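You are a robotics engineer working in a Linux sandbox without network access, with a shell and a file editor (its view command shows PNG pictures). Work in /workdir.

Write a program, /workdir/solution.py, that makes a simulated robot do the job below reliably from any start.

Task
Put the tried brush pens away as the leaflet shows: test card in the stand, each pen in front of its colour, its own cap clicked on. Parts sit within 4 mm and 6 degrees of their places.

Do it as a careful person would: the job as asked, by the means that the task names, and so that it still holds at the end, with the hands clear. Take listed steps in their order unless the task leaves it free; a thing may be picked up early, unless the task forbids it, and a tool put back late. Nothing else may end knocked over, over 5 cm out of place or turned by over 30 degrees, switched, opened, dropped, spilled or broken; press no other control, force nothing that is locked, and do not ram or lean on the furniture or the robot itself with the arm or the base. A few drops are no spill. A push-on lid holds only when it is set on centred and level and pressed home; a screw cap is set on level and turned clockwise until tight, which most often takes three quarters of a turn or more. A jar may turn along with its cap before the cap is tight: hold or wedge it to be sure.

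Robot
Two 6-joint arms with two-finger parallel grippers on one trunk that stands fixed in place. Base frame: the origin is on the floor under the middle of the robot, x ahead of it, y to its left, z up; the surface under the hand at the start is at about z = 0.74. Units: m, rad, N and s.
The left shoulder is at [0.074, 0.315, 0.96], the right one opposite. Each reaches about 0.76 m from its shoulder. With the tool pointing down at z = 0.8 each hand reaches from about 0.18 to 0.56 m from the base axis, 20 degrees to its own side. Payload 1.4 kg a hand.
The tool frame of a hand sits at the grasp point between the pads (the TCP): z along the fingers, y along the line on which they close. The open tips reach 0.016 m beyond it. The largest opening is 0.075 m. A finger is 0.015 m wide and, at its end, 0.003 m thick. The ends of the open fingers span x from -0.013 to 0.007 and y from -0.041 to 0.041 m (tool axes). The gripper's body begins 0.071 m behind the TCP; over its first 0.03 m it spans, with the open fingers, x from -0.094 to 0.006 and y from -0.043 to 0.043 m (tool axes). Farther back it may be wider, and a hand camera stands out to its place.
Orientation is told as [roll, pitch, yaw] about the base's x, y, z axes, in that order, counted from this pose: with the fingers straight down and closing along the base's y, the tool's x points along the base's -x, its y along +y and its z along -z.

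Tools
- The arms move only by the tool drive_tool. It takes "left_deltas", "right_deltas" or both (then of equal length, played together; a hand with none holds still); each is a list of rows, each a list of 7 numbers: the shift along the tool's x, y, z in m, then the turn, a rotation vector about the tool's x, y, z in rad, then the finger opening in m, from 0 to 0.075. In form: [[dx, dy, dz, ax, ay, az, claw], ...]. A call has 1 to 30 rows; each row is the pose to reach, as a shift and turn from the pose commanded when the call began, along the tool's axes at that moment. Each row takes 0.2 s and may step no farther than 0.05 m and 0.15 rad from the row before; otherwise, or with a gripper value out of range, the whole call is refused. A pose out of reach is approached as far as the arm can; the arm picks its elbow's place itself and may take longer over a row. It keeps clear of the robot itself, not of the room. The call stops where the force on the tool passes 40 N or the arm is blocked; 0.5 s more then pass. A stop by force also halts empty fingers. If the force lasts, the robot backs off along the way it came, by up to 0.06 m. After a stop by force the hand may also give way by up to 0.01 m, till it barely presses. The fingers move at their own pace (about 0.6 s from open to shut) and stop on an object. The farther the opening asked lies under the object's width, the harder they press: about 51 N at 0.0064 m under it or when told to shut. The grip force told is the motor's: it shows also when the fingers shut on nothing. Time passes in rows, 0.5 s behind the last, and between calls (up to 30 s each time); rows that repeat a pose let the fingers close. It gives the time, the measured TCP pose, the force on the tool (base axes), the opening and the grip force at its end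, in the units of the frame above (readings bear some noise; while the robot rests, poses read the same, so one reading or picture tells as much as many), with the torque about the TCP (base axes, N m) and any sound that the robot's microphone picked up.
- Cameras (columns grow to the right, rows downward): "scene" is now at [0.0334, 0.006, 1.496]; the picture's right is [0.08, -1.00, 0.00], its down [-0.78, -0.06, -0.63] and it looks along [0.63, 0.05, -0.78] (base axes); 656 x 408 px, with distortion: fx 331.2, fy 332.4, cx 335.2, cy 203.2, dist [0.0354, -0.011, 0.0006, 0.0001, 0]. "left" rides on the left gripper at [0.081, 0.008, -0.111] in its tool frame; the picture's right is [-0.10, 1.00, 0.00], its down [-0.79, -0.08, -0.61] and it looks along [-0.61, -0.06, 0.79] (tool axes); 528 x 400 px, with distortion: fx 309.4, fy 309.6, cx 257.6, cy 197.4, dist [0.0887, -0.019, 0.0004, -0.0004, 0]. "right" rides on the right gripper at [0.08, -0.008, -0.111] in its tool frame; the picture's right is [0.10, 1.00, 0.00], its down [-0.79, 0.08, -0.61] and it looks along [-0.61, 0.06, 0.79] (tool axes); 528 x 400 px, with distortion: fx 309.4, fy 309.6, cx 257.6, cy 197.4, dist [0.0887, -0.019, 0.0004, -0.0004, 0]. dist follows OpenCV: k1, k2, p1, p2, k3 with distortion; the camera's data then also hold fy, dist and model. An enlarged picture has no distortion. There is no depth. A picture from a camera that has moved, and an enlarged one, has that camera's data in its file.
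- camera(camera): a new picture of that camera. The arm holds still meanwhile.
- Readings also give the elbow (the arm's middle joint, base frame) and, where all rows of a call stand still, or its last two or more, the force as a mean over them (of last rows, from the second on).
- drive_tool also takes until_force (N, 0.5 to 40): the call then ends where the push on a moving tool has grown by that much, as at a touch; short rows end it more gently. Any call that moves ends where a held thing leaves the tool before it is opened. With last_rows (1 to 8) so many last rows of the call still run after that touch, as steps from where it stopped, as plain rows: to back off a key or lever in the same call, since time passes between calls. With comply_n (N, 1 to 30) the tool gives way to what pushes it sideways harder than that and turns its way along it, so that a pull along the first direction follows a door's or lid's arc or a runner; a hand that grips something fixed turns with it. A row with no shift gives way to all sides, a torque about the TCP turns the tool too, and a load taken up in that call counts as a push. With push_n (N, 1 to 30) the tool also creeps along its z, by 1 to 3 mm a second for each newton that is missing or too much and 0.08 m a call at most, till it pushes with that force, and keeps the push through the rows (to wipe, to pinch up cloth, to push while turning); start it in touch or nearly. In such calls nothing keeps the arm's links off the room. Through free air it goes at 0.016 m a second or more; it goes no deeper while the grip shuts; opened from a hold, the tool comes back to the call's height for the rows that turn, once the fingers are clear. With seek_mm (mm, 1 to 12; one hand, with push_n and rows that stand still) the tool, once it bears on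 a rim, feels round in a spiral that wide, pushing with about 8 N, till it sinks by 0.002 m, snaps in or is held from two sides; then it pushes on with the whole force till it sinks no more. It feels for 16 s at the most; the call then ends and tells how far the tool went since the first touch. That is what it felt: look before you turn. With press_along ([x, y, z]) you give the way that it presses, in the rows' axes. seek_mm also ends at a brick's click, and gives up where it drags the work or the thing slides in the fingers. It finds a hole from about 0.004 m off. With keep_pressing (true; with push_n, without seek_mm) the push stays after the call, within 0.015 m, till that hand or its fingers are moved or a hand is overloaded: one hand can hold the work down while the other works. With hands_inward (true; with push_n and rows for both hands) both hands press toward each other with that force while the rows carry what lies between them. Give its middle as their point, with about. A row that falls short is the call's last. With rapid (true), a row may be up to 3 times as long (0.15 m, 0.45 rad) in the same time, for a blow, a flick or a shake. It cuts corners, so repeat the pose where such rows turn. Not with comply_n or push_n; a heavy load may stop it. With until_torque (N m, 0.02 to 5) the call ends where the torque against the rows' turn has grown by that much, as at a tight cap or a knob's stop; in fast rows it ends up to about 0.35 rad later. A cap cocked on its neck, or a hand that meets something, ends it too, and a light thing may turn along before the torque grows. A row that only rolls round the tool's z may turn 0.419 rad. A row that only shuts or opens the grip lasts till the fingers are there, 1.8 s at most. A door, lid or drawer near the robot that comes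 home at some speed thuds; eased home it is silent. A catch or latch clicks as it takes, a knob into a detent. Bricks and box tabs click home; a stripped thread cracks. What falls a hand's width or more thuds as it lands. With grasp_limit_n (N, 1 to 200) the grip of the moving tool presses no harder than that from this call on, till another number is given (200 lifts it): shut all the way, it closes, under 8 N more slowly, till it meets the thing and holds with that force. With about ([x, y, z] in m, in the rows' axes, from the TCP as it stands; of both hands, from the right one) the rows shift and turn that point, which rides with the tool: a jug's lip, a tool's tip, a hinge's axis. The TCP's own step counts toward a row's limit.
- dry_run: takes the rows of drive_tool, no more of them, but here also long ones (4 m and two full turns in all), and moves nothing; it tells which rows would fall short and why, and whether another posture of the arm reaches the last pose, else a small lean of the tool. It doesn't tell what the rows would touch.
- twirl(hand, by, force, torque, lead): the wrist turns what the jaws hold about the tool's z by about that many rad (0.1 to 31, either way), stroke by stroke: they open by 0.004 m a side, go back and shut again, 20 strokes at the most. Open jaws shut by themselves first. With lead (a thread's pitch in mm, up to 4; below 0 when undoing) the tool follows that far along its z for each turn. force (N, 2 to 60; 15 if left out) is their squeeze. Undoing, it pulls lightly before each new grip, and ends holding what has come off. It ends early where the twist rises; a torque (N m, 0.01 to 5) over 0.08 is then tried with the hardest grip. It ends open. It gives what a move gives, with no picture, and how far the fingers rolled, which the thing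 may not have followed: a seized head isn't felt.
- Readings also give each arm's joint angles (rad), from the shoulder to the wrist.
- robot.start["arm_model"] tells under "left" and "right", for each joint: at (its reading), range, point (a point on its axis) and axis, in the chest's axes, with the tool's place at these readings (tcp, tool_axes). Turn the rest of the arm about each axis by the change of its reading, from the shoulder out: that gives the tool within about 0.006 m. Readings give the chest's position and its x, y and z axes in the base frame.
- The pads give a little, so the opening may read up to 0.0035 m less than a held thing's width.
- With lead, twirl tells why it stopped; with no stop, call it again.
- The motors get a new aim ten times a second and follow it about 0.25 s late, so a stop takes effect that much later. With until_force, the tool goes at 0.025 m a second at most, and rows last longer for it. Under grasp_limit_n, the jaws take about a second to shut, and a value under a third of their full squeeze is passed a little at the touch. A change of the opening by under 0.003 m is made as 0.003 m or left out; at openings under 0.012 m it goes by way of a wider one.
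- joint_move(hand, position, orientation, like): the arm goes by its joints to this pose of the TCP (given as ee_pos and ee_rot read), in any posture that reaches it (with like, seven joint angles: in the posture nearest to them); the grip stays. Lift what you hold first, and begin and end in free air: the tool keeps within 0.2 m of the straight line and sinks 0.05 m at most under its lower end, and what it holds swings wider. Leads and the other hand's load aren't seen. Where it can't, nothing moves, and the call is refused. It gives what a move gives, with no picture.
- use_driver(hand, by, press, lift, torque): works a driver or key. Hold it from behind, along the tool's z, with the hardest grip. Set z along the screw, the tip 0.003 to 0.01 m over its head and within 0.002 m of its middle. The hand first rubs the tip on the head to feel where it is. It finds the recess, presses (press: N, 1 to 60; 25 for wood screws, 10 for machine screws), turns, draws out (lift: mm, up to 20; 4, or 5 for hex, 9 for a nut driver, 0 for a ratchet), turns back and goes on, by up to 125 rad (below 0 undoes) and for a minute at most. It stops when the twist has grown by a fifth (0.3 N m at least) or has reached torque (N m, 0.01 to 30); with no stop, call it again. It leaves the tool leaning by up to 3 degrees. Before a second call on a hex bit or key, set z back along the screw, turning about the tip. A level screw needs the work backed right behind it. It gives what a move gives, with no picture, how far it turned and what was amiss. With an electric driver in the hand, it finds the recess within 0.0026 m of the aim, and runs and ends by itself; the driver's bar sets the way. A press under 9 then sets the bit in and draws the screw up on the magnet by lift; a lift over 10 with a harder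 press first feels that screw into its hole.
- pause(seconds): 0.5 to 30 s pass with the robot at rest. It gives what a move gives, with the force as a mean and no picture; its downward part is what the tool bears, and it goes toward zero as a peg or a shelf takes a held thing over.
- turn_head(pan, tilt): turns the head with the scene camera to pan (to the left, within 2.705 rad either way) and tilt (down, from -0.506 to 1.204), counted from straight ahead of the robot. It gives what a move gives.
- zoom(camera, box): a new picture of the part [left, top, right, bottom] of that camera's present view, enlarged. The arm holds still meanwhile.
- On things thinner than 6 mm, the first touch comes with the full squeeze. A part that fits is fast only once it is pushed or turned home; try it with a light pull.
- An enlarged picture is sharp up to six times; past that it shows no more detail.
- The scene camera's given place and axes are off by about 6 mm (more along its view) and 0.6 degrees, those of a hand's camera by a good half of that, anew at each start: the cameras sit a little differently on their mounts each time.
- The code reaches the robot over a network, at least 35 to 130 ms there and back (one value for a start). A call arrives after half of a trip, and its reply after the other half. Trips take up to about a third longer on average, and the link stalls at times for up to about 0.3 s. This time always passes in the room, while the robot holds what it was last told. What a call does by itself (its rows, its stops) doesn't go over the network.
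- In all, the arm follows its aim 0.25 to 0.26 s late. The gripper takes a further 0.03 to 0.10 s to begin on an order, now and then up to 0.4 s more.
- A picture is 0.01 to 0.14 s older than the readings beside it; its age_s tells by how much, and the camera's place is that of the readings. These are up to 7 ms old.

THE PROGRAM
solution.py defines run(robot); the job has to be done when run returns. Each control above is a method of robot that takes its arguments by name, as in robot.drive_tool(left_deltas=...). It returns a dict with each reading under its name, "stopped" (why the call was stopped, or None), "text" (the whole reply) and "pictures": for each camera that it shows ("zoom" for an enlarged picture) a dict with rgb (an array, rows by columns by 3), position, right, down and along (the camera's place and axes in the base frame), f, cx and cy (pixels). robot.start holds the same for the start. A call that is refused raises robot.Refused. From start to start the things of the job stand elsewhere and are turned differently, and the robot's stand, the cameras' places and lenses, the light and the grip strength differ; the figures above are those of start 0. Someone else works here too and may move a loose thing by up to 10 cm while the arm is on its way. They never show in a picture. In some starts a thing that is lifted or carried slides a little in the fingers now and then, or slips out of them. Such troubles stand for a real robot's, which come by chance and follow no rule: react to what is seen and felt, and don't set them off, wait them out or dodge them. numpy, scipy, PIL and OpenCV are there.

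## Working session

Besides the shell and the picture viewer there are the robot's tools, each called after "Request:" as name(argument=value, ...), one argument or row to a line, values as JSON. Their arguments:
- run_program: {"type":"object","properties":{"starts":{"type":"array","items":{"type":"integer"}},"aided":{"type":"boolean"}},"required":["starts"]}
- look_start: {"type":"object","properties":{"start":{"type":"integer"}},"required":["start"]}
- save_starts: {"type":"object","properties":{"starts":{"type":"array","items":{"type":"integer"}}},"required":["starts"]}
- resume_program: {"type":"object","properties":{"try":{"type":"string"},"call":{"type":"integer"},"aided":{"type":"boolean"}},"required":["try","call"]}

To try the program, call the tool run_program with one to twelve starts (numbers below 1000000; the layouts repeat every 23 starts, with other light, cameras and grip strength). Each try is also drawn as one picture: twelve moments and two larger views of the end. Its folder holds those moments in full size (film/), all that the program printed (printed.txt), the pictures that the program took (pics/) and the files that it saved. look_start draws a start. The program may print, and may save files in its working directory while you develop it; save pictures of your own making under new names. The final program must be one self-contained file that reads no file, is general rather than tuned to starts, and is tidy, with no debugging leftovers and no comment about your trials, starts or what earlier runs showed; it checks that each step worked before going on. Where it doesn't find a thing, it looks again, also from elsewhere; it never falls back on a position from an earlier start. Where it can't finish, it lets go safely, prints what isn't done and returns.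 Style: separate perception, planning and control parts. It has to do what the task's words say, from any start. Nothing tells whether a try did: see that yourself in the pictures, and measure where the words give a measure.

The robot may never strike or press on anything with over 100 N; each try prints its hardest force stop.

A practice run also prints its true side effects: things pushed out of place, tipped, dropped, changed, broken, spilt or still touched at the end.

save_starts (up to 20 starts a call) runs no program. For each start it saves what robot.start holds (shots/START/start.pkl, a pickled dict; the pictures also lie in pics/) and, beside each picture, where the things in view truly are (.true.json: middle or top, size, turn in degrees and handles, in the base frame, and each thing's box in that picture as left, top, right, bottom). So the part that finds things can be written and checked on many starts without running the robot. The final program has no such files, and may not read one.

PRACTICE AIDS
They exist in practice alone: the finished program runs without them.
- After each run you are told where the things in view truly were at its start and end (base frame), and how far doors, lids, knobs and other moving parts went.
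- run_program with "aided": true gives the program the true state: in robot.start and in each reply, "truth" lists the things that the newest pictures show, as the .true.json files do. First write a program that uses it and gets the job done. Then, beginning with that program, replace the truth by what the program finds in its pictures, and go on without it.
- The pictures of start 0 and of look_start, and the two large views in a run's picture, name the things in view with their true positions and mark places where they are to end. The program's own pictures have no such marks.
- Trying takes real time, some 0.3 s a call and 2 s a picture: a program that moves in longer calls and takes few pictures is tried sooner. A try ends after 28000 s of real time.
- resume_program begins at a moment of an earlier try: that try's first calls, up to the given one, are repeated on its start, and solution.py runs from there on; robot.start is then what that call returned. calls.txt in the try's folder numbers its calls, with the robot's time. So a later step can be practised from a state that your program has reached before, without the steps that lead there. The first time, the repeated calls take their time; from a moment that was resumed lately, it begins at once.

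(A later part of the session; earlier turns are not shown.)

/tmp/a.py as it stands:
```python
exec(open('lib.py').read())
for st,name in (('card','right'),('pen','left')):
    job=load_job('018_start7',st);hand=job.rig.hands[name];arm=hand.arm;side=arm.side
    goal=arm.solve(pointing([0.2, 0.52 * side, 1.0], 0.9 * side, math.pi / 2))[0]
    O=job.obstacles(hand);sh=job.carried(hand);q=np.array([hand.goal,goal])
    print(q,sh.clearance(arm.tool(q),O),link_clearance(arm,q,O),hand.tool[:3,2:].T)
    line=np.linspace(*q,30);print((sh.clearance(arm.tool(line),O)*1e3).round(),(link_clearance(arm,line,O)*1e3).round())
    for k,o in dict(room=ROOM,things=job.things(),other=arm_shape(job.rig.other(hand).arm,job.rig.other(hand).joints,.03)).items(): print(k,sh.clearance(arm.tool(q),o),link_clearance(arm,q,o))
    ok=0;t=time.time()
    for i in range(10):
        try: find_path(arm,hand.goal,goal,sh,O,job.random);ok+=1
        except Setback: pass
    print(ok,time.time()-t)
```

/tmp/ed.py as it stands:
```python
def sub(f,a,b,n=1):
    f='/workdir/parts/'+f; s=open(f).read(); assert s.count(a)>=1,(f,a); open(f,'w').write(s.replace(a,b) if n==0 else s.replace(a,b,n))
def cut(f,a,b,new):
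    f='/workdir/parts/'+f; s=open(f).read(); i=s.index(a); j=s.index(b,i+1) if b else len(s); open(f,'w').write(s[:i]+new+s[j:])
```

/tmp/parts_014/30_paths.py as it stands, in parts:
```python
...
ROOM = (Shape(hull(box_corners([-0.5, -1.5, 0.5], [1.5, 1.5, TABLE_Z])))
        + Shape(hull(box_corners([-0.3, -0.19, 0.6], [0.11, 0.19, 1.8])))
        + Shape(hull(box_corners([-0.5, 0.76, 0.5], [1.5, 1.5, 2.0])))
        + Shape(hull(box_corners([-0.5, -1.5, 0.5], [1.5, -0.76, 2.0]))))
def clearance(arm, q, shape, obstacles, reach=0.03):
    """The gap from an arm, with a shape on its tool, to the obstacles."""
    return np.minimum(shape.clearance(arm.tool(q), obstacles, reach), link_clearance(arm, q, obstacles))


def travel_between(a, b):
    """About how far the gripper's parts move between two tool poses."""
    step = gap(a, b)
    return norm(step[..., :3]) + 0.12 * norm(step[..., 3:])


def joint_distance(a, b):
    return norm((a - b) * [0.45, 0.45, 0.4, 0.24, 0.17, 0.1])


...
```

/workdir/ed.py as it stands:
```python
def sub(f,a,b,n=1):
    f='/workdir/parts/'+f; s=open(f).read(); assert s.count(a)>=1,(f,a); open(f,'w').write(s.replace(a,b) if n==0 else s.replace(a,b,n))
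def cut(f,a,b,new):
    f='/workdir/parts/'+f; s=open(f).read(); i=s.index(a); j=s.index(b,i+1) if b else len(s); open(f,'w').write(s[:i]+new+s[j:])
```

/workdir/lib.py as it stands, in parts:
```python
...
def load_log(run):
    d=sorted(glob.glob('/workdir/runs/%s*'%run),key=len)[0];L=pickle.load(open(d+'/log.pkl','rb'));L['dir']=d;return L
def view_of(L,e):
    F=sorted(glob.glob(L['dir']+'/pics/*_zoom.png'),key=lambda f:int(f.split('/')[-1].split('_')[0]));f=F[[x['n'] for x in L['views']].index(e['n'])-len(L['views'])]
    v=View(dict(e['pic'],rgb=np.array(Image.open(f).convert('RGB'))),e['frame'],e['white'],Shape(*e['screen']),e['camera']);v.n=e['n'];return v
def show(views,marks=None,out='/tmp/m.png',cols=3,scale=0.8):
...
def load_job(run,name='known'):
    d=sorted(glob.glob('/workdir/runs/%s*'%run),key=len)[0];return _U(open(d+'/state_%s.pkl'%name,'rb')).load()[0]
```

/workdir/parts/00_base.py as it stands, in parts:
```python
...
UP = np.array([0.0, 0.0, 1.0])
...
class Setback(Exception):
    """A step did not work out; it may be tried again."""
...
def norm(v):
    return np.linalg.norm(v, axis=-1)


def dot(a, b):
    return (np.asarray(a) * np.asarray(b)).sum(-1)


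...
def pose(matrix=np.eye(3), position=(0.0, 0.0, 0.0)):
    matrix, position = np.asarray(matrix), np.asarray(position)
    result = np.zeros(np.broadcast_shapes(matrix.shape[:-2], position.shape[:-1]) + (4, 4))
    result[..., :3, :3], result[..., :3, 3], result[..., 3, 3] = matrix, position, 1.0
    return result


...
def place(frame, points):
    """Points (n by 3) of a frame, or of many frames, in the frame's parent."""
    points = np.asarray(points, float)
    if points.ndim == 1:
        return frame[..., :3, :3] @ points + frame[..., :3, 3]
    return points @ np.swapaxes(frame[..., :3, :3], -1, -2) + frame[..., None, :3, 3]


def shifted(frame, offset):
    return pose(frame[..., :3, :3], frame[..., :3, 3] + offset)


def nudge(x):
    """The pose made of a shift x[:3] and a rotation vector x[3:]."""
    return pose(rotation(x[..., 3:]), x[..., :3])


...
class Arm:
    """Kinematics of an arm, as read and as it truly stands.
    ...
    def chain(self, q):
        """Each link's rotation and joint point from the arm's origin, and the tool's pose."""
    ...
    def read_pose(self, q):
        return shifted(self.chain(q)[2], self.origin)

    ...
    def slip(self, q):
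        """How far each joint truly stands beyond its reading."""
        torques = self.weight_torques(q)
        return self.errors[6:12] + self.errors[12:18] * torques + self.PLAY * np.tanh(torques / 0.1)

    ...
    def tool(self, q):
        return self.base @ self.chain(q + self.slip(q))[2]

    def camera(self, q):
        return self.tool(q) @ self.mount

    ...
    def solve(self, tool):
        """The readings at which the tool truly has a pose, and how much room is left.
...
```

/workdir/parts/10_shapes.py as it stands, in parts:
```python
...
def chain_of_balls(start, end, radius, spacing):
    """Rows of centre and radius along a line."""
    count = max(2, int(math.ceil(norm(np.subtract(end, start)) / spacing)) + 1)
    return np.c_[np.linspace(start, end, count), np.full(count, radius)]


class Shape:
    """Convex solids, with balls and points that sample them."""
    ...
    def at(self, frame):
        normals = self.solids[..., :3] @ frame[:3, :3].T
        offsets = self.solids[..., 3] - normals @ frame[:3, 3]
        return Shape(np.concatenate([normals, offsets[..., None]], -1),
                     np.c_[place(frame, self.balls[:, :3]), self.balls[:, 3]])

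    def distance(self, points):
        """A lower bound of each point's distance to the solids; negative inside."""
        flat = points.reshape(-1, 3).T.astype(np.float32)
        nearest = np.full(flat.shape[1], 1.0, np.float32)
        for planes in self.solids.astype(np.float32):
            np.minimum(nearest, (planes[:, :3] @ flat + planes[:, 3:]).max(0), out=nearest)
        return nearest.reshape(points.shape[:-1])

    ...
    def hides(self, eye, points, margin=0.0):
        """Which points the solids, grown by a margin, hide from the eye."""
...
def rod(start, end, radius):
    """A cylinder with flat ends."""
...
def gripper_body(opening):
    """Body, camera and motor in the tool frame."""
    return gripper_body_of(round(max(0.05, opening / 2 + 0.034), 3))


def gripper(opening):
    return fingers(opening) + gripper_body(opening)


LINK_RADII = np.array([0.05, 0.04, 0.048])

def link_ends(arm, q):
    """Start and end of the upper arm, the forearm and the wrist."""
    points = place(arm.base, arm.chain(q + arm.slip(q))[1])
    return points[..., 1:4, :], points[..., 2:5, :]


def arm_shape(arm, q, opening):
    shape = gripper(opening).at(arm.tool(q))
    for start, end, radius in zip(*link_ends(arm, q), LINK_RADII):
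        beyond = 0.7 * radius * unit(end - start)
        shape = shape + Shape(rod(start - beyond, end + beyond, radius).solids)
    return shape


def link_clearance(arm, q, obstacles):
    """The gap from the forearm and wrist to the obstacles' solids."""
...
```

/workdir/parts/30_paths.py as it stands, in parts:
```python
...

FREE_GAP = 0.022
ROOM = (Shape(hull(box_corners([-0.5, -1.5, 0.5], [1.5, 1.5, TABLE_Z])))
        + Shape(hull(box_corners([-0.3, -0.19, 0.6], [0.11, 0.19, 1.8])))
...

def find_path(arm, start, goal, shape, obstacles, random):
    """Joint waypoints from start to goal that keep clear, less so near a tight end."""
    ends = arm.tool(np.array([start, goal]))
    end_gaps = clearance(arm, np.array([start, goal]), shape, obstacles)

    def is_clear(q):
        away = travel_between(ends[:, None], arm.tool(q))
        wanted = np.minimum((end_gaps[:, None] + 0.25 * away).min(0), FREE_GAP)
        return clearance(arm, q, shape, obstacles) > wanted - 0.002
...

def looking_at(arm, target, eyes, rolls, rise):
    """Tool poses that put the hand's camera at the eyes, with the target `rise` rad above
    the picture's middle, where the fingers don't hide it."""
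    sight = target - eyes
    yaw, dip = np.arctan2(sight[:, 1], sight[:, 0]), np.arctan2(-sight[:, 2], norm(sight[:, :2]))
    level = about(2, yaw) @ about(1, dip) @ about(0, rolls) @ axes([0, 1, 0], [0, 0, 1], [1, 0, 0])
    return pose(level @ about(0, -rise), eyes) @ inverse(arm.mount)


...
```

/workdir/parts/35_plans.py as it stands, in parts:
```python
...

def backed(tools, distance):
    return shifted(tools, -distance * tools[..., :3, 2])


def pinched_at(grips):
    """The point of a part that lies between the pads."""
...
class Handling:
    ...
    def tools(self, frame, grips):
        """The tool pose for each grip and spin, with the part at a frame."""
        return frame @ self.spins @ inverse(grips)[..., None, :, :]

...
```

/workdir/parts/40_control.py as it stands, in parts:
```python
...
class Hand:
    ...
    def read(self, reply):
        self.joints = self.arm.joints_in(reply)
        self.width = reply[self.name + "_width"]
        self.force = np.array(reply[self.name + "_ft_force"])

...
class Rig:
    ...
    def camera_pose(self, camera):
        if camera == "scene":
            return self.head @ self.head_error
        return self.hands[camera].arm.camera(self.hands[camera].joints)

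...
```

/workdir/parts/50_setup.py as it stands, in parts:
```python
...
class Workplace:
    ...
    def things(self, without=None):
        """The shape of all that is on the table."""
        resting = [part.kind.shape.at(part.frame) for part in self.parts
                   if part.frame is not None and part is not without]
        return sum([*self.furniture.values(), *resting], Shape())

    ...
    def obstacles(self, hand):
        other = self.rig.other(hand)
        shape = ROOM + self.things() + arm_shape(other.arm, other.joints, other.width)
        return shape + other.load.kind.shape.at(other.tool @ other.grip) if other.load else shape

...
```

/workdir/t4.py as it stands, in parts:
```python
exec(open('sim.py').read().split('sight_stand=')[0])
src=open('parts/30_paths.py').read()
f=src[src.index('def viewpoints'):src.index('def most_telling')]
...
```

```bash
cd /workdir; python3 - <<'E'
from ed import *
cut('30_paths.py','def find_path','def looking_at','''def shortest_route(nodes, passes):
    """The shortest way from the first node to the second over legs that pass; or None."""
    lengths, proven = joint_distance(nodes[:, None], nodes) + 0.05, set()
    for _ in range(500):
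        before = dijkstra(lengths, indices=0, return_predecessors=True)[1]
        if before[1] < 0:
            break
        route = [1]
        for _ in nodes:
            if route[0] != 0:
                route.insert(0, before[route[0]])
        legs = list(zip(route, route[1:]))
        for a, b in [legs[0], *legs[:0:-1]]:
            if (a, b) not in proven and not passes(nodes[a], nodes[b]):
                lengths[a, b] = lengths[b, a] = np.inf
                break
            proven.add((a, b))
        else:
            return list(nodes[route])
    return None


def find_path(arm, start, goal, shape, obstacles, random):
    """Joint waypoints from start to goal that keep clear, less so near a tight end.

    Where no way keeps the usual gap, narrower ones are tried.
    """
    ends = arm.tool(np.array([start, goal]))
    end_gaps = clearance(arm, np.array([start, goal]), shape, obstacles)

    def is_clear(q):
        away = travel_between(ends[:, None], arm.tool(q))
        wanted = np.minimum((end_gaps[:, None] + 11 * free_gap * away).min(0), free_gap)
        return clearance(arm, q, shape, obstacles) > wanted - 0.002

    def passes(a, b):
        way = np.linspace(a, b, 3 + int(joint_distance(a, b) / 0.008))
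        return is_clear(way[1::4]).all() and is_clear(way).all()

    vias, room = arm.solve(np.array([shifted(backed(end, back), up * UP) for end in ends
                                     for up in (0.0, 0.03, 0.07, 0.14) for back in (0.0, 0.04, 0.1) if up + back]))
    for free_gap in FREE_GAPS:
        if passes(start, goal):
            return [start, goal]
        near = np.array([start, goal] * 20) + random.normal(0, 0.15, (40, 6))
        far = start + random.random((120, 1)) * (goal - start) + random.normal(0, 0.35, (120, 6))
        drawn = np.clip(np.vstack([near, far]) - [0, 0.15, 0, 0, 0, 0], Arm.LOW + 0.05, Arm.HIGH - 0.05)
        nodes = np.vstack([vias[room > 0.0], drawn])
        route = shortest_route(np.vstack([start, goal, nodes[is_clear(nodes)][:90]]), passes)
        if route:
            return route
    raise Setback("no clear way for the %s hand" % arm.hand)


''')
sub('30_paths.py','FREE_GAP = 0.022\n','FREE_GAPS = (0.022, 0.016, 0.012, 0.008, 0.008)\n')
sub('35_plans.py','''def backed(tools, distance):
    return shifted(tools, -distance * tools[..., :3, 2])


''','')
sub('00_base.py','def nudge(x):','''def backed(tools, distance):
    return shifted(tools, -distance * tools[..., :3, 2])


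def nudge(x):''')
E
cat >> /tmp/a.py <<'E'
    for i in range(3): r=find_path(arm,hand.goal,goal,sh,O,job.random);print(len(r),(min(clearance(arm,np.linspace(a,b,60)[6*(k==0):],sh,O).min() for k,(a,b) in enumerate(zip(r,r[1:])))*1e3).round())
E
OMP_NUM_THREADS=1 python3 /tmp/a.py | grep -v -E "^\[|^ \[|room|things|other"; awk -F'[# ]' '$2>=296 && $2<=385' runs/018_start21/notes.txt | cut -c1-130 | uniq | head -40
```

```text
10 4.692949533462524
3 2.0
3 5.0
3 25.0
10 9.465454339981079
3 16.0
3 19.0
4 15.0
#296 623s   grip phi91 s45 -> phi88 s44 2 0.63 err[1 0 2] tilt 76.3/77
#299 631s   close_in left miss [-2.3 -0.3 -1.2]
#305 636s   grip phi151 s80 -> phi148 s84 1 0.73 err[ 4 -2  2] tilt 76.9/77
#305 636s mount left 0.00 phi148 s84
#313 662s   sight l0.6:52/65 s0.6:0/0 r0.3:29/74 2 [ 0.6 -0.3  0.3  0.5 -2.7  0.3] err[ 1  1 -3] tilt 0.3/1
#315 667s   down [ 0.  -0.   0.5] [ 0.4 -0.3 -0.1] [-0.7 -0.4  1.2]
#318 673s   left ([0.532, 0.093, 0.817], 0)
#318 673s DONE orange pen True ([0.532, 0.093, 0.817], 0)
#318 673s SETBACK no clear way for the left hand
#319 674s SETBACK no clear way for the left hand
#320 675s SETBACK no clear way for the left hand
#321 676s DONE yellow pen False ([0.41, 0.204, 0.76], 90)
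#321 676s SETBACK no clear way for the left hand
#322 678s SETBACK no clear way for the left hand
#323 679s SETBACK no clear way for the left hand
#324 680s DONE green pen False ([0.444, 0.32, 0.76], 90)
#324 680s SETBACK no clear way for the left hand
#325 681s SETBACK no clear way for the left hand
#326 683s SETBACK no clear way for the left hand
#327 684s DONE blue pen False ([0.399, 0.166, 0.76], 90)
#327 684s SETBACK no clear way for the left hand
#328 685s SETBACK no clear way for the left hand
#329 687s SETBACK no clear way for the left hand
#330 688s DONE purple pen False ([0.421, 0.242, 0.76], 90)
#330 688s SETBACK no clear way for the left hand
#331 689s SETBACK no clear way for the left hand
#332 690s SETBACK no clear way for the left hand
#333 692s DONE yellow pen False ([0.41, 0.204, 0.76], 90)
#333 692s SETBACK no clear way for the left hand
#334 693s SETBACK no clear way for the left hand
#335 694s SETBACK no clear way for the left hand
#336 696s DONE green pen False ([0.444, 0.32, 0.76], 90)
#336 696s SETBACK no clear way for the left hand
#337 697s SETBACK no clear way for the left hand
#338 698s SETBACK no clear way for the left hand
#339 700s DONE blue pen False ([0.399, 0.166, 0.76], 90)
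#339 700s SETBACK no clear way for the left hand
#340 701s SETBACK no clear way for the left hand
#341 702s SETBACK no clear way for the left hand
#342 704s DONE purple pen False ([0.421, 0.242, 0.76], 90)
```

```bash
cd /workdir; awk -F'[# ]' '$2>=343 && $2<=386' runs/018_start21/notes.txt | cut -c1-130 | grep -v "no clear way" | head -24; cat > tr2.py <<'E'
# tr2.py RUN NAME.. : when the truth of things changed
exec(open('lib.py').read())
L=load_log(sys.argv[1]);last={}
for c in L['calls']:
    for x in c['r'].get('truth') or []:
        if any(k in x['name'] for k in sys.argv[2:]):
            p=np.array(x['centre']);o=last.get(x['name'])
            if o is None or norm(p-o[0])>0.004: print('#%d %.0fs'%(c['n'],c['r'].get('time',0)),x['name'],p,x['yaw'],x['tilt'],'(unmoved at #%d)'%o[1] if o else '');last[x['name']]=[p,c['n']]
            else: o[1]=c['n']
E
python3 tr2.py 018_start21 "pen rest"
```

```text
#343 705s DONE yellow pen False ([0.41, 0.204, 0.76], 90)
#343 705s DONE green pen False ([0.444, 0.32, 0.76], 90)
#348 723s stand [-0. -0.  0.]
#353 728s   seen False (array([0.7, 2.5, 1.3]), 'err[14 44  0] tilt 90.4/90')
#353 728s SETBACK the blue pen is not where it was
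#356 734s stand [ 0. -0. -0.]
#364 741s seek yellow pen 1.71 err[1 1 0] tilt 89.6/90
#364 741s seek green pen 1.40 err[ 3 -1  0] tilt 90.3/90
#364 741s seek blue pen 1.79 err[1 1 0] tilt 90.1/90
#364 741s seek purple pen 1.73 err[2 1 1] tilt 89.9/90
#367 746s   seen False (array([0.2, 0. , 0.6]), 'err[-29  99   0] tilt 90.5/90')
#367 746s SETBACK the blue pen is not where it was
#368 747s DONE blue pen False ([0.429, 0.091, 0.76], 90)
#370 751s stand [ 0. -0. -0.]
#378 758s seek yellow pen 1.68 err[ 2  0 -1] tilt 90.7/90
#378 758s seek green pen 1.73 err[3 1 0] tilt 89.4/90
#378 758s seek blue pen 1.79 err[ 2  1 -1] tilt 90.5/90
#378 758s seek purple pen 1.53 err[2 1 0] tilt 95.0/95
#381 762s   seen False (array([ 72.8, -59.7,  -1.7]), 'err[-63  41   6] tilt 88.5/95')
#381 762s SETBACK the purple pen is not where it was
#384 768s stand [0. 0. 0.]
#1 1s notched pen rest [0.397 0.224 0.749] -107.0 0 
#287 601s notched pen rest [0.399 0.229 0.749] -107.0 0 (unmoved at #286)
#352 728s notched pen rest [0.384 0.183 0.749] -105.0 0 (unmoved at #351)
#355 734s notched pen rest [0.393 0.251 0.749] -104.0 0 (unmoved at #354)
#366 746s notched pen rest [0.422 0.153 0.749] -101.0 0 (unmoved at #365)
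#369 751s notched pen rest [0.426 0.214 0.749] -111.0 0 (unmoved at #368)
#380 762s notched pen rest [0.446 0.183 0.749] -115.0 0 (unmoved at #379)
#401 790s notched pen rest [0.45  0.203 0.749] -115.0 0 (unmoved at #400)
#412 802s notched pen rest [0.466 0.182 0.749] -123.0 0 (unmoved at #411)
#414 803s notched pen rest [0.468 0.186 0.749] -125.0 0 (unmoved at #413)
#415 807s notched pen rest [0.471 0.212 0.749] -128.0 0 (unmoved at #414)
```

```bash
cd /workdir; cat > calls.py <<'E'
# calls.py RUN from to
exec(open('lib.py').read())
L=load_log(sys.argv[1]);a,b=map(int,sys.argv[2:4])
for c in L['calls']:
    if a<=c['n']<=b and c['control']!='zoom':
        h=c['kw'].get('hand') or ('left' if 'left_deltas' in c['kw'] else 'right');r=c['r']
        print('#%d'%c['n'],c['control'][:5],h[0],len(c['kw'].get(h+'_deltas',[])),np.array(r[h+'_ee_pos']).round(3),c['q'][h].round(2),'F',r[h+'_ft_force'],'w%.3f'%r[h+'_width'],r['stopped'] or '',r.get('heard') or '','SHORT'*('fell short' in r['text']))
E
python3 calls.py 018_start21 316 322; python3 calls.py 018_start21 343 356; ls runs/018_start21/film
```

```text
#316 drive l 10 [0.534 0.1   0.833] [-0.64  1.01  1.08  1.01  0.52  1.73] F [-2.9, 2.1, -0.3] w0.013   
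#317 drive l 2 [0.535 0.099 0.833] [-0.64  1.02  1.08  1.01  0.52  1.73] F [-2.9, 2.7, 0.3] w0.024   
#318 drive l 9 [0.513 0.096 0.863] [-0.67  0.98  1.02  1.19  0.52  1.67] F [0.4, 2.5, -1.8] w0.024   
#319 drive l 8 [0.511 0.097 0.864] [-0.67  0.98  1.02  1.2   0.52  1.67] F [4.2, -2.8, -0.9] w0.024   
#320 drive l 2 [0.511 0.097 0.864] [-0.67  0.98  1.02  1.2   0.52  1.67] F [0.8, 0.4, -1.6] w0.024   
#321 drive l 2 [0.511 0.097 0.864] [-0.67  0.98  1.02  1.2   0.52  1.67] F [1.5, 0.8, -2.2] w0.024   
#322 drive l 2 [0.51  0.097 0.865] [-0.67  0.98  1.02  1.2   0.53  1.67] F [-1.1, 1.7, -2.8] w0.024   
#343 drive l 3 [0.519 0.094 0.902] [-0.67  0.84  1.13  1.08  0.52  1.68] F [2.7, -2.8, -0.1] w0.024   
#344 drive l 30 [0.336 0.514 0.98 ] [ 0.63  0.29  1.48  1.21 -0.07  0.52] F [0.0, 0.0, 0.3] w0.024   
#345 drive l 10 [0.242 0.525 0.936] [ 0.93  0.3   1.66  1.24 -0.08  0.03] F [0.0, 0.3, 0.9] w0.024   
#346 drive r 22 [ 0.307 -0.501  0.988] [-0.71  0.29  1.45  1.35  0.14 -0.38] F [1.3, -2.1, 0.3] w0.034   
#347 drive r 8 [ 0.21  -0.516  1.   ] [-0.97  0.15  1.58  1.43  0.02 -0.03] F [0.1, -1.1, 0.7] w0.034   
#352 drive l 19 [0.378 0.197 0.754] [-0.3   0.42  2.43 -0.22 -0.02 -0.02] F [-2.1, 3.7, 10.5] w0.032   
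#354 drive l 6 [0.389 0.211 0.758] [-0.23  0.41  2.44 -0.25 -0.09  0.04] F [0.9, 0.0, -1.3] w0.032   
#355 drive l 15 [0.243 0.525 0.933] [ 0.93  0.32  1.66  1.24 -0.08  0.03] F [0.2, 1.8, 0.0] w0.032   
00_0s.png
01_23s.png
02_75s.png
03_107s.png
04_139s.png
05_207s.png
06_266s.png
07_378s.png
08_471s.png
09_587s.png
10_821s.png
11_885s.png
```

View /workdir/runs/018_start21/film.png

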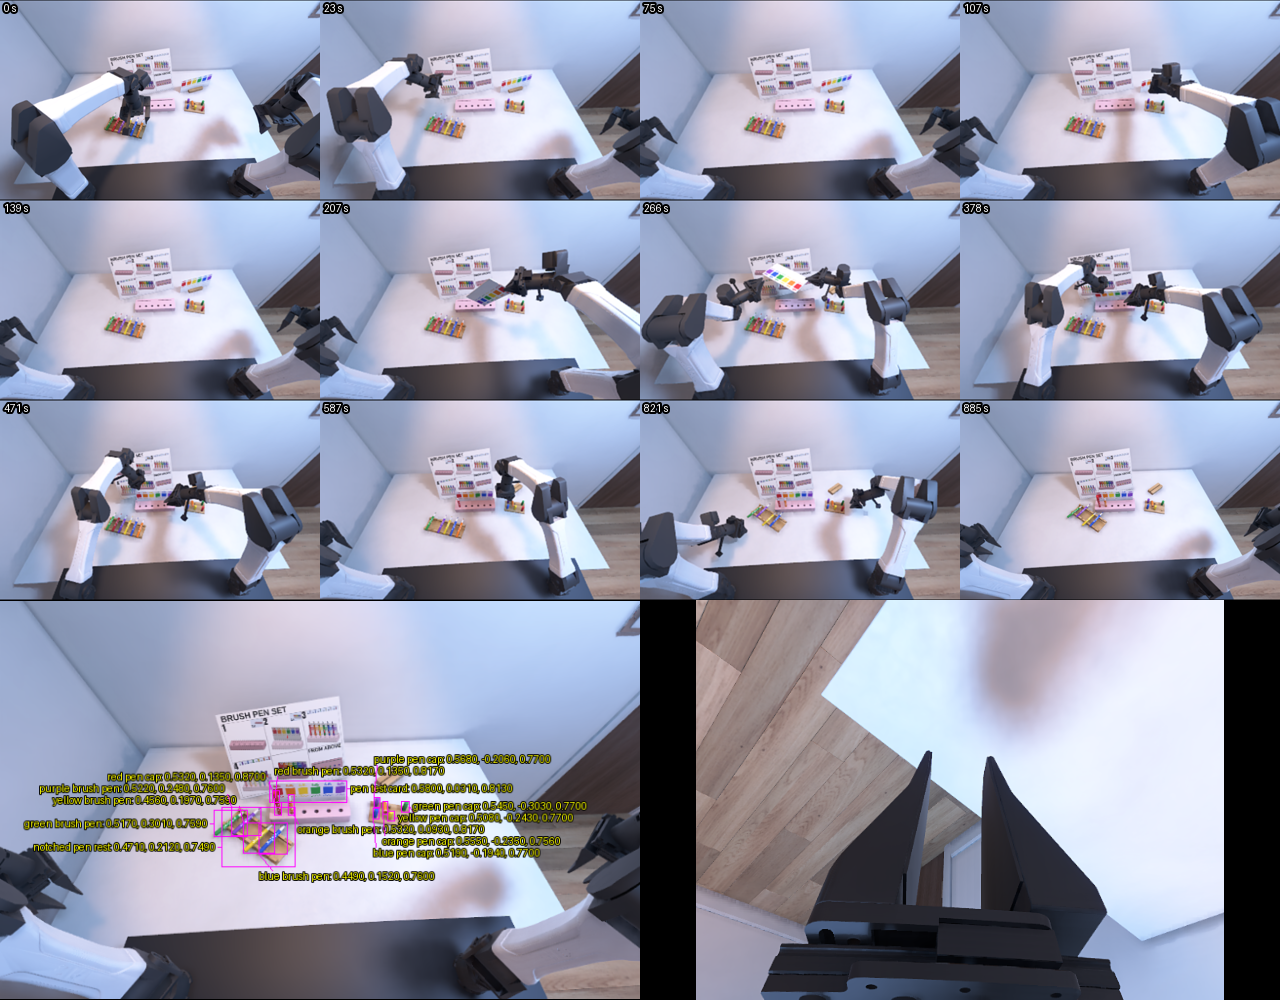

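```bash
cd /workdir; cat > /tmp/a.py <<'E'
exec(open('lib.py').read())
import re,collections
L=load_log('018_start21')
S={s['n']:s for s in L['sends']}
for c in L['calls']:
    if c['n'] in (318,319,320,321,343,345):
        s=S.get(c['n']);print(c['n'],np.array(c['kw']['left_deltas'][-1]).round(3),s and (s['rows'][-1]-s['q'],s['known']),[l for l in c['r']['text'].split('\n') if not re.match(r'(left|right|time|chest|head)',l)])
C=collections.Counter()
for r in (0,5,7,10,13,21):
    L=load_log('018_start%d'%r)
    for c in L['calls']:
        for l in c['r']['text'].split('\n'):
            if not re.match(r'(left|right|time|chest|head)',l): C[re.sub(r'-?[\d.]+','#',l)[:200]]+=1
for k,v in C.most_common(): print(v,k)
E
python3 /tmp/a.py
```

```text
318 [ 0.001 -0.003 -0.058  0.003  0.004 -0.001  0.024] (array([-0.0255, -0.0266, -0.0281,  0.0034,  0.0149, -0.0192]), True) ['the left forearm leant on something, up to 6 N']
319 [-0.006 -0.012 -0.03   0.065 -0.033  0.019  0.024] (array([-0.0581, -0.0041, -0.1718,  0.2149, -0.0163, -0.0752]), True) ['the left forearm leant on something, up to 6 N']
320 [-0.    -0.001 -0.001  0.005  0.     0.002  0.024] (array([-0.0592, -0.001 , -0.1784,  0.226 , -0.016 , -0.0777]), True) ['the left forearm leant on something, up to 6 N']
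321 [ 0.001  0.002 -0.002 -0.018  0.    -0.01   0.024] (array([-0.0595, -0.0124, -0.1678,  0.206 , -0.016 , -0.0775]), True) ['the left forearm leant on something, up to 6 N']
343 [ 0.002  0.002 -0.004 -0.042  0.004 -0.015  0.024] (array([-0.0579,  0.0045, -0.1815,  0.2493,  0.0198, -0.0634]), True) []
345 [ 0.098  0.022  0.028  0.048  0.197 -0.792  0.024] (array([ 0.0055, -0.1384, -0.0927,  0.2268,  0.0389, -0.0161]), True) []
1601 # times; it has an f, cx and cy of its own
28 heard: snap
23 the left forearm leant on something, up to # N
1 heard: thud
1 heard: thud, thud, thud
```

```bash
cd /workdir; cat > /tmp/a.py <<'E'
exec(open('lib.py').read())
L=load_log('018_start21');job=load_job('018_start21');A={n:h.arm for n,h in job.rig.hands.items()}
for c in L['calls']:
    if c['n'] in (309,315,316,318,319):
        q=c['q'];R=arm_shape(A['right'],q['right'],.03);Lf=arm_shape(A['left'],q['left'],.03)
        print(c['n'],q['right'],link_clearance(A['left'],q['left'],R),gripper(.03).clearance(A['right'].tool(q['right']),Lf,.06),gripper(.03).clearance(A['left'].tool(q['left']),R,.06),link_clearance(A['right'],q['right'],Lf),link_clearance(A['left'],q['left'],ROOM+job.things()))
print(link_ends(A['left'],q['left']),A['right'].tool(q['right']),A['right'].camera(q['right'])[:3,3])
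E
python3 /tmp/a.py; awk -F'[# ]' '$2>=625 && $2<=700' runs/018_start0/notes.txt | cut -c1-130 | uniq | head -24
```

```text
309 [-0.0005  0.6201  1.152   1.1079  0.5169 -1.4446] 0.952 0.06 0.06 0.952 0.952
315 [ 0.2639  0.752   1.0231  1.0381  0.6361 -1.799 ] 0.02767375898361206 0.0362213089466095 0.03622127914428711 0.08034705412387848 0.952
316 [ 0.2643  0.7521  1.0231  1.0381  0.6362 -1.7997] 0.03684762907028198 0.045719169080257416 0.05105425262451172 0.952 0.952
318 [ 0.2619  0.752   1.0231  1.0442  0.6583 -1.8025] 0.01565113705396652 0.028863428473472598 0.028863406121730807 0.06665895175933838 0.952
319 [ 0.2618  0.752   1.0227  1.0486  0.6597 -1.8053] 0.016140431582927703 0.029344497561454776 0.029344475209712985 0.06565371942520142 0.952
(array([[ 0.0533,  0.2856,  0.9653],
       [ 0.224 ,  0.1475,  1.1118],
       [ 0.4168, -0.0078,  1.0634]]), array([[ 0.224 ,  0.1475,  1.1118],
       [ 0.4168, -0.0078,  1.0634],
       [ 0.417 , -0.0078,  0.9894]])) [[ 0.6243 -0.7753  0.0956  0.5516]
 [-0.6402 -0.4376  0.6314 -0.0932]
 [-0.4477 -0.4554 -0.7695  0.946 ]
 [ 0.      0.      0.      1.    ]] [ 0.5964 -0.2074  0.9989]
#626 1280s   down [0.9 2.  3.1] [ 1.7  1.1 -1.5] [3.6 1.2 0.8]
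#628 1284s   press 10 [ 1.3  0.4 12.9] [] ([0.53, 0.024, 0.871], 1)
#629 1285s   press 16 [-1.4  0.2 17.3] ['snap'] ([0.53, 0.024, 0.87], 1)
#632 1290s   left ([0.532, 0.025, 0.87], 0)
#632 1290s DONE purple cap True ([0.532, 0.025, 0.87], 0)
#635 1300s stand [0. 0. 0.]
#639 1308s   seen True (array([ 0.8, -1.7, -0.7]), 'err[ 2  0 -3] tilt 90.3/90')
#639 1308s SETBACK no clear way for the right hand
#642 1316s stand [0. 0. 0.]
#646 1323s   seen True (array([-0.2, -2.1,  3.2]), 'err[ 2 -2  1] tilt 89.9/90')
#650 1339s   seen True (array([-3.6, -0.4, -1.7]), 'err[-2 -3 -2] tilt 91.0/90')
#650 1339s pick orange cap left 2.79 phi90 s4 0.033 dip 89
#653 1347s   close_in left miss [ -6.8 -13.5  -1.1]
#653 1347s SETBACK the left hand's fingers have met something
#657 1358s stand [0. 0. 0.]
#665 1367s seek orange cap 1.91 err[ 0  0 -2] tilt 90.5/90
#671 1384s   seen True (array([0.8, 3.9, 2.4]), 'err[1 4 0] tilt 92.0/90')
#671 1384s pick orange cap left 2.69 phi-90 s29 0.033 dip 88
#674 1392s   close_in left miss [ -2.5 -12.3   0.8]
#674 1392s SETBACK the left hand's fingers have met something
#675 1395s DONE orange cap False ([0.409, -0.043, 0.756], 90)
#677 1401s stand [0. 0. 0.]
#685 1412s seek orange cap 1.91 err[-2 -1  1] tilt 86.9/90
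#689 1420s   seen True (array([2.4, 0.8, 2.2]), 'err[ 1 -1  1] tilt 93.0/90')
```

```bash
cd /workdir; cat > ov.py <<'E'
exec(open('lib.py').read())
def overlay(run,k):
    L=load_log(run);job=load_job(run);f=sorted(glob.glob(L['dir']+'/film/*'))[k];t=float(f.split('_')[-1][:-5])
    c=min((c for c in L['calls'] if 'time' in c['r']),key=lambda c:abs(c['r']['time']-t));print(t,c['r']['time'])
    lens=job.rig.lenses['scene'];im=cv2.resize(cv2.imread(f),None,fx=2,fy=2);s=2*640/lens['rgb'].shape[1];cam=job.rig.camera_pose('scene')
    g=np.stack(np.meshgrid(np.arange(im.shape[1]),np.arange(im.shape[0])),-1)[::3,::3].reshape(-1,2)/s
    xy=(g-[lens['cx'],lens['cy']])/[lens['f'],lens['fy']];xy/=1+lens['dist'][0]*dot(xy,xy)[:,None]
    P=place(cam,np.c_[xy,np.ones(len(xy))]*1.5);m=np.zeros(len(P),bool)
    for n,h in job.rig.hands.items(): m|=arm_shape(h.arm,c['q'][n],c['r'].get(n+'_width',.03)).hides(cam[:3,3],P)
    m=cv2.resize(m.reshape(-1,(im.shape[1]+2)//3).astype('u1')*255,im.shape[1::-1])
    cv2.drawContours(im,cv2.findContours((m>127).astype('u1'),cv2.RETR_LIST,1)[0],-1,(0,255,0),1);return im[100:520,200:1100]
cv2.imwrite('/tmp/m.png',np.vstack([overlay(a,int(b)) for a,b in zip(sys.argv[1::2],sys.argv[2::2])]))
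E
OMP_NUM_THREADS=1 python3 ov.py 018_start10 5 018_start10 8
```

```text
280.0 279.7
768.0 768.3
```

View /tmp/m.png

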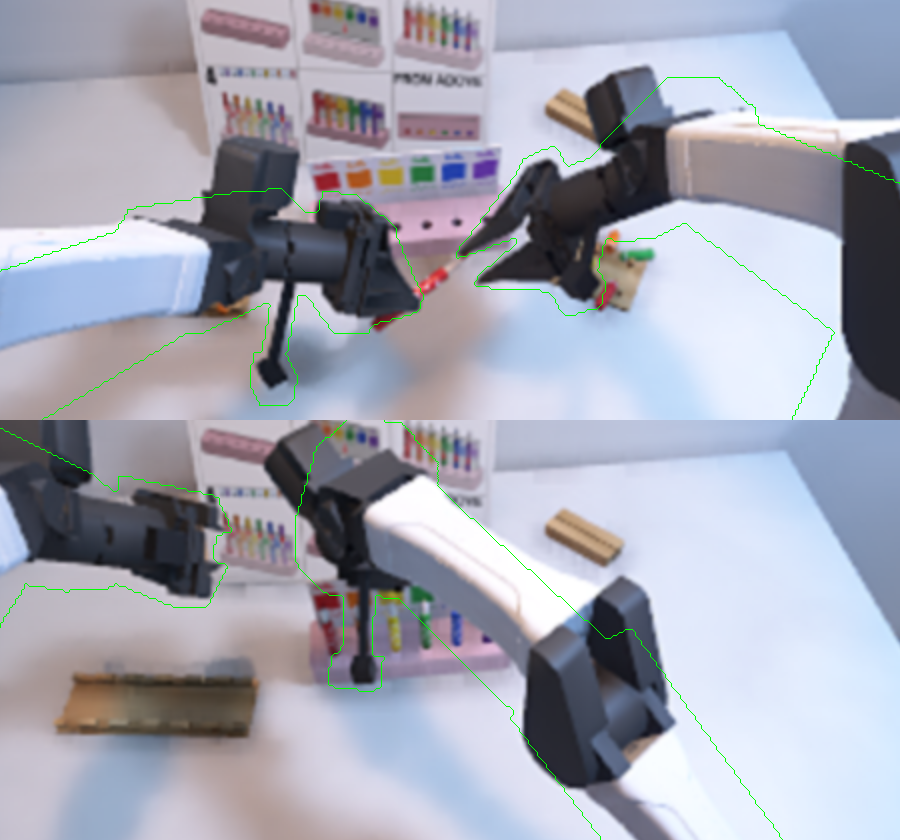

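```bash
cd /workdir; python3 - <<'E'
from ed import *
cut('10_shapes.py','LINK_RADII =',None,'''# Upper arm, forearm, wrist and its motor: the link, the ends in its frame, and the radius.
LIMBS = ((1, [0, 0, -0.03], [0, 0, 0.3], 0.052), (2, [-0.02, 0, 0.05], [0.275, 0, 0.06], 0.042),
         (3, [-0.02, 0, 0], [0.11, 0, 0], 0.046), (3, [0.074, 0, 0], [0.074, 0, 0.105], 0.041))
LIMB_SHAPES = [(link, rod(start, end, radius)) for link, start, end, radius in LIMBS]
LIMB_BALLS = [(2, chain_of_balls([0.02, 0, 0.05], [0.245, 0, 0.06], 0.042, 0.04)),
              (3, chain_of_balls([0, 0, 0], [0.074, 0, 0], 0.046, 0.08)),
              (3, chain_of_balls([0.074, 0, 0.035], [0.074, 0, 0.07], 0.043, 0.04))]


def link_frames(arm, q):
    matrices, points, _ = arm.chain(q + arm.slip(q))
    return arm.base @ pose(matrices, points)


def arm_shape(arm, q, opening):
    frames = link_frames(arm, q)
    return sum([Shape(shape.at(frames[link]).solids) for link, shape in LIMB_SHAPES], gripper(opening).at(arm.tool(q)))


def link_clearance(arm, q, obstacles):
    """The gap from the forearm and wrist to the obstacles' solids."""
    frames = link_frames(arm, q)
    points = np.concatenate([place(frames[..., link, :, :], balls[:, :3]) for link, balls in LIMB_BALLS], -2)
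    radii = np.concatenate([balls[:, 3] for _, balls in LIMB_BALLS])
    return (obstacles.near(points.reshape(-1, 3), 0.11).distance(points) - radii).min(-1)
''')
E
OMP_NUM_THREADS=1 python3 ov.py 018_start10 5 018_start21 7; python3 /tmp/a.py 2>&1| head -5
```

```text
280.0 279.7
378.0 377.5
309 [-0.0005  0.6201  1.152   1.1079  0.5169 -1.4446] 0.11410976719856263 0.06 0.06 0.954 0.954
315 [ 0.2639  0.752   1.0231  1.0381  0.6361 -1.799 ] -0.0037627987861633266 -0.005421280860900879 0.03622127914428711 0.046424252510070804 0.954
316 [ 0.2643  0.7521  1.0231  1.0381  0.6362 -1.7997] 0.0019032783508300816 -0.0035881400108337402 0.05105425262451172 0.05268870067596436 0.954
318 [ 0.2619  0.752   1.0231  1.0442  0.6583 -1.8025] -0.01153414177894592 -0.009851992130279541 0.028863406121730807 0.035471145153045655 0.954
319 [ 0.2618  0.752   1.0227  1.0486  0.6597 -1.8053] -0.011382269144058224 -0.009479999542236328 0.029344475209712985 0.035314146518707276 0.954
```

View /tmp/m.png

```text
The path /tmp/m.png does not exist. Please provide a valid path.
```

```bash
cd /workdir; OMP_NUM_THREADS=1 python3 ov.py 018_start10 5 018_start21 7; python3 - <<'E'
import cv2
im=cv2.imread('/tmp/m.png');cv2.imwrite('/tmp/m.png',cv2.resize(im,None,fx=.75,fy=.75,interpolation=cv2.INTER_AREA))
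E
```

```text
280.0 279.7
378.0 377.5
```

View /tmp/m.png

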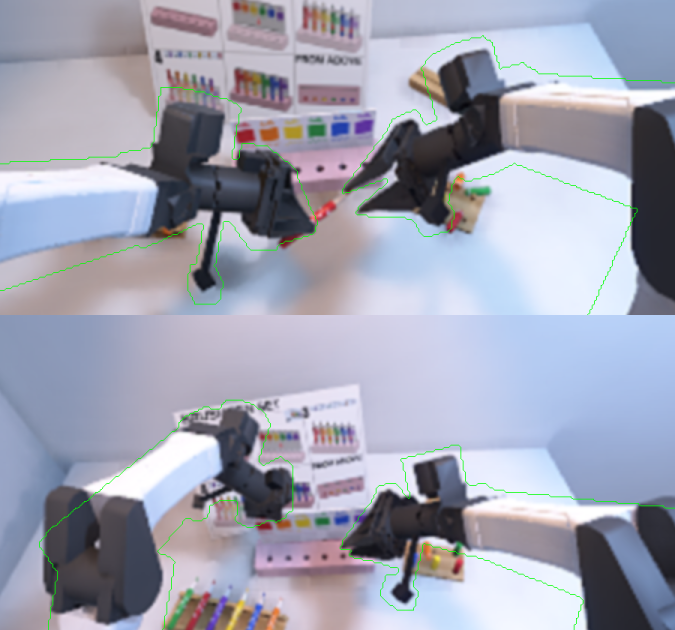

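```bash
cd /workdir; sed -i 's/\[0.074, 0, 0.105\], 0.041/[0.074, 0, 0.098], 0.039/; s/\[0.074, 0, 0.07\], 0.043, 0.04/[0.074, 0, 0.065], 0.041, 0.04/' parts/10_shapes.py; python3 calls.py 018_start0 646 654; python3 calls.py 018_start0 670 675;  python3 tr2.py 018_start0 "peg board" "orange pen cap"; grep -E "orange cap|close_in" runs/018_start0/notes.txt | tail -16 | grep -v -E "SETBACK|DONE|seek"| cut -c1-100; cat > /tmp/a.py <<'E'
exec(open('lib.py').read())
L=load_log('018_start0');job=load_job('018_start0','cap');A={n:h.arm for n,h in job.rig.hands.items()}
vs=[view_of(L,e) for e in L['views'] if e['n'] in (650,671) or 660<e['n']<666]
for c in L['calls']:
    if c['n'] in (652,653,674):
        q=c['q'];R=arm_shape(A['right'],q['right'],.03)
        print(c['n'],link_clearance(A['left'],q['left'],R),gripper(.033).clearance(A['left'].tool(q['left']),R,.06),link_clearance(A['left'],q['left'],ROOM+job.things()),gripper_body(.033).clearance(A['left'].tool(q['left']),job.things()))
print([v.n for v in vs]);vs=[v for v in vs if v.camera!='scene'][:3]
B=job.furniture['peg board'].balls
show(vs,lambda k,v:[(B[:,:3],(0,255,0))])
E
python3 /tmp/a.py
```

```text
#647 drive r 26 [ 0.209 -0.526  0.998] [-0.99  0.15  1.59  1.38  0.02 -0.07] F [-1.1, 2.2, -0.8] w0.033   
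#648 drive l 26 [0.451 0.118 0.878] [-0.51  0.87  0.99  1.39 -0.06  1.17] F [-3.3, 2.3, -0.2] w0.033   
#649 drive l 15 [ 0.413 -0.048  0.81 ] [-0.87  1.08  0.87  1.27  0.01  1.77] F [-1.2, 1.9, 0.7] w0.033   
#651 drive l 10 [ 0.411 -0.048  0.783] [-0.87  1.1   0.93  1.18 -0.01  1.78] F [-0.5, 0.2, 0.2] w0.033   
#652 drive l 8 [ 0.411 -0.049  0.783] [-0.87  1.1   0.93  1.18 -0.01  1.78] F [-0.4, -0.7, 0.3] w0.033   
#653 drive l 12 [ 0.413 -0.049  0.766] [-0.87  1.13  0.96  1.12  0.02  1.77] F [-1.4, 1.8, 16.0] w0.032   
#654 drive l 10 [ 0.418 -0.035  0.808] [-0.84  1.06  0.92  1.25  0.02  1.79] F [-0.5, -1.1, -1.0] w0.033   
#670 drive l 3 [ 0.425 -0.019  0.809] [-0.64  1.22  0.61  1.39  0.01 -1.17] F [0.1, -0.1, 0.5] w0.033   
#672 drive l 10 [ 0.421 -0.02   0.783] [-0.63  1.22  0.71  1.3  -0.02 -1.17] F [0.3, -0.9, 0.6] w0.033   
#673 drive l 8 [ 0.421 -0.02   0.784] [-0.63  1.22  0.72  1.29 -0.02 -1.17] F [-3.8, 2.9, 0.2] w0.033   
#674 drive l 12 [ 0.419 -0.021  0.765] [-0.63  1.23  0.76  1.23 -0.03 -1.17] F [2.1, 1.4, 15.3] w0.033   
#675 drive l 10 [ 0.424 -0.007  0.815] [-0.6   1.18  0.66  1.4  -0.04 -1.15] F [-1.8, 1.5, -0.8] w0.033   
#1 1s orange pen cap [ 0.424 -0.062  0.755] 123.0 90 
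#1 1s wooden peg board [ 0.409 -0.06   0.75 ] -128.0 0 
#539 1110s orange pen cap [ 0.418 -0.055  0.756] 121.0 90 (unmoved at #538)
#539 1110s wooden peg board [ 0.405 -0.057  0.75 ] -130.0 0 (unmoved at #538)
#654 1349s orange pen cap [ 0.411 -0.046  0.756] 123.0 90 (unmoved at #653)
#693 1431s orange pen cap [ 0.406 -0.039  0.756] 129.0 90 (unmoved at #692)
#693 1431s wooden peg board [ 0.401 -0.052  0.75 ] -126.0 0 (unmoved at #692)
#713 1475s orange pen cap [ 0.402 -0.035  0.756] -49.0 90 (unmoved at #712)
#802 1660s orange pen cap [ 0.408 -0.039  0.756] 134.0 90 (unmoved at #801)
#709 1464s pick orange cap left 4.46 phi-90 s22 0.026 dip 88
#712 1473s   close_in left miss [ -2.5 -12.4   0.6]
#732 1515s pick orange cap left 4.01 phi-75 s41 0.033 dip 78
#735 1523s   close_in left miss [  1.3 -12.   -6.3]
#754 1558s pick orange cap left 4.49 phi-60 s41 0.033 dip 61
#757 1566s   close_in left miss [  0.7 -10.5   0.1]
#776 1602s pick orange cap left 5.75 phi-90 s22 0.033 dip 88
#779 1611s   close_in left miss [ -3.1 -13.2  -0. ]
#798 1649s pick orange cap left 5.23 phi-75 s22 0.033 dip 78
#801 1657s   close_in left miss [ -7.4 -18.5   1.9]
652 0.954 0.06 0.13003550851345064 0.03
653 0.954 0.06 0.954 0.03
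674 0.954 0.06 0.010654279232025145 0.015218712687492371
[650, 661, 662, 665, 671]
```

View /tmp/m.png

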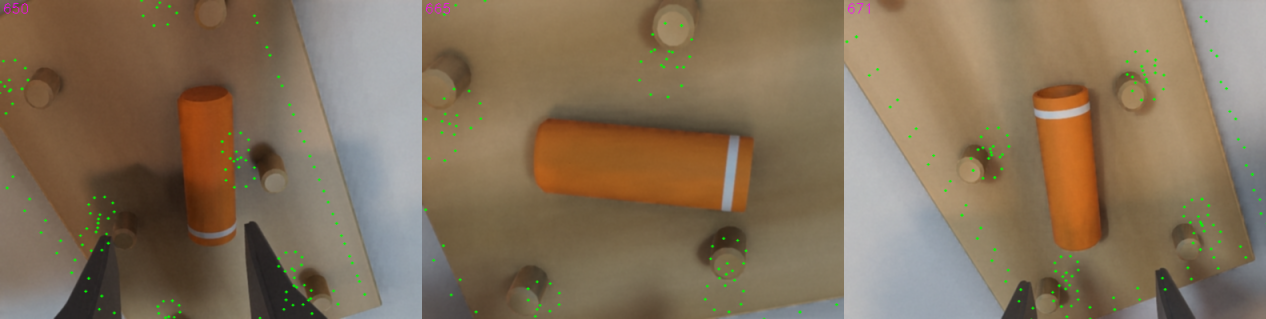

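```bash
cd /workdir; cat > /tmp/a.py <<'E'
exec(open('lib.py').read())
L=load_log('018_start0');job=load_job('018_start0','cap');A={n:h.arm for n,h in job.rig.hands.items()};a=A['left']
for s in L['sends']:
    if s['n'] in (652,653,673,674,712,779):
        print(s['n'],s['goal']-s['q'],'goal',a.tool(s['goal'])[:3,3],'is',a.tool(s['q'])[:3,3],'read',a.read_pose(s['q'])[:3,3],a.read_pose(s['goal'])[:3,3])
print(a.errors[:12])
E
python3 /tmp/a.py; grep -h -B1 -A3 -E "pick .* cap" runs/018_start{5,10,13}/notes.txt | grep -E "pick|close_in" | cut -c1-80 | paste - - | grep -v "phi-135 s41"
```

```text
652 [-0.0251  0.0079 -0.0568  0.0352  0.004  -0.013 ] goal [ 0.3941 -0.0635  0.7928] is [ 0.3988 -0.0503  0.7826] read [ 0.4109 -0.0489  0.7826] [ 0.4065 -0.0618  0.793 ]
653 [-0.0221  0.0244 -0.0473  0.0183 -0.0185 -0.0105] goal [ 0.3937 -0.0637  0.7648] is [ 0.4009 -0.0503  0.766 ] read [ 0.4132 -0.0493  0.766 ] [ 0.4061 -0.0626  0.7649]
673 [-0.0262  0.0022 -0.0433  0.0297  0.0013 -0.0157] goal [ 0.4099 -0.0365  0.7941] is [ 0.4151 -0.0239  0.7847] read [ 0.4213 -0.0202  0.7843] [ 0.4164 -0.0324  0.7936]
674 [-0.0278  0.0144 -0.0369  0.0073  0.0133 -0.0161] goal [ 0.4091 -0.037   0.7661] is [ 0.4122 -0.0244  0.7652] read [ 0.4185 -0.0211  0.7648] [ 0.4157 -0.0334  0.7656]
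712 [-0.0303  0.0145 -0.0371  0.009   0.0191 -0.0166] goal [ 0.3988 -0.0382  0.7644] is [ 0.4018 -0.0255  0.7637] read [ 0.4082 -0.0223  0.7628] [ 0.4055 -0.0347  0.7634]
779 [-0.0279  0.0074 -0.018  -0.0083  0.0046 -0.0142] goal [ 0.395  -0.034   0.7641] is [ 0.3986 -0.0206  0.7639] read [ 0.4049 -0.0175  0.7628] [ 0.4016 -0.0307  0.7628]
[-0.02    0.0073  0.0066  0.0028 -0.0131  0.0017  0.0031  0.0035  0.0088 -0.0746 -0.0258 -0.0563]
#535 1036s pick yellow cap right 0.45 phi-135 s29 0.033 dip 43	#538 1043s   close_in right miss [-0.2 -1.7 -0.4]
#595 1157s pick red cap right 3.41 phi90 s4 0.033 dip 89	#597 1163s   close_in right miss [ 0.9 -0.1 -0.3]
#638 1243s pick blue cap left 1.61 phi-45 s4 0.033 dip 45	#640 1249s   close_in left miss [ 1.  -0.3 -0.5]
#683 1333s pick purple cap right 3.33 phi120 s41 0.033 dip 65	#686 1341s   close_in right miss [2.8 1.3 0.5]
#345 737s pick yellow cap right 0.13 phi-135 s35 0.033 dip 45	#348 746s   close_in right miss [1.9 0.5 0.6]
#375 806s pick blue cap right 0.05 phi-150 s41 0.033 dip 60	#377 812s   close_in right miss [0.2 0.8 0.6]
#410 876s pick purple cap right 0.06 phi-150 s41 0.033 dip 60	#412 882s   close_in right miss [ 0.6  0.5 -0.4]
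#440 944s pick red cap left 1.77 phi135 s41 0.033 dip 45	#442 950s   close_in left miss [ 1.5  0.7 -0.4]
#469 1009s pick orange cap right 3.56 phi-60 s35 0.033 dip 81	#471 1015s   close_in right miss [-1.5 -0.  -2.1]
#524 1124s pick green cap right 1.12 phi-120 s41 0.033 dip 58	#527 1133s   close_in right miss [ 0.6 -0.7  1.8]
#383 773s pick red cap right 0.06 phi-150 s35 0.033 dip 60	#386 781s   close_in right miss [ 1.2 -0.5 -0.4]
#432 875s pick orange cap right 0.06 phi-150 s41 0.033 dip 60	#435 883s   close_in right miss [ 1.2 -0.5  0.1]
#507 1019s pick blue cap right 0.05 phi165 s41 0.033 dip 76	#510 1027s   close_in right miss [ 0.6 -1.   0.9]
#536 1079s pick purple cap right 0.05 phi165 s41 0.033 dip 75	#538 1085s   close_in right miss [0.7 0.2 0.5]
#564 1136s pick yellow cap right 1.47 phi60 s4 0.033 dip 59	#567 1144s   close_in right miss [ 1.3 -1.   1.3]
```

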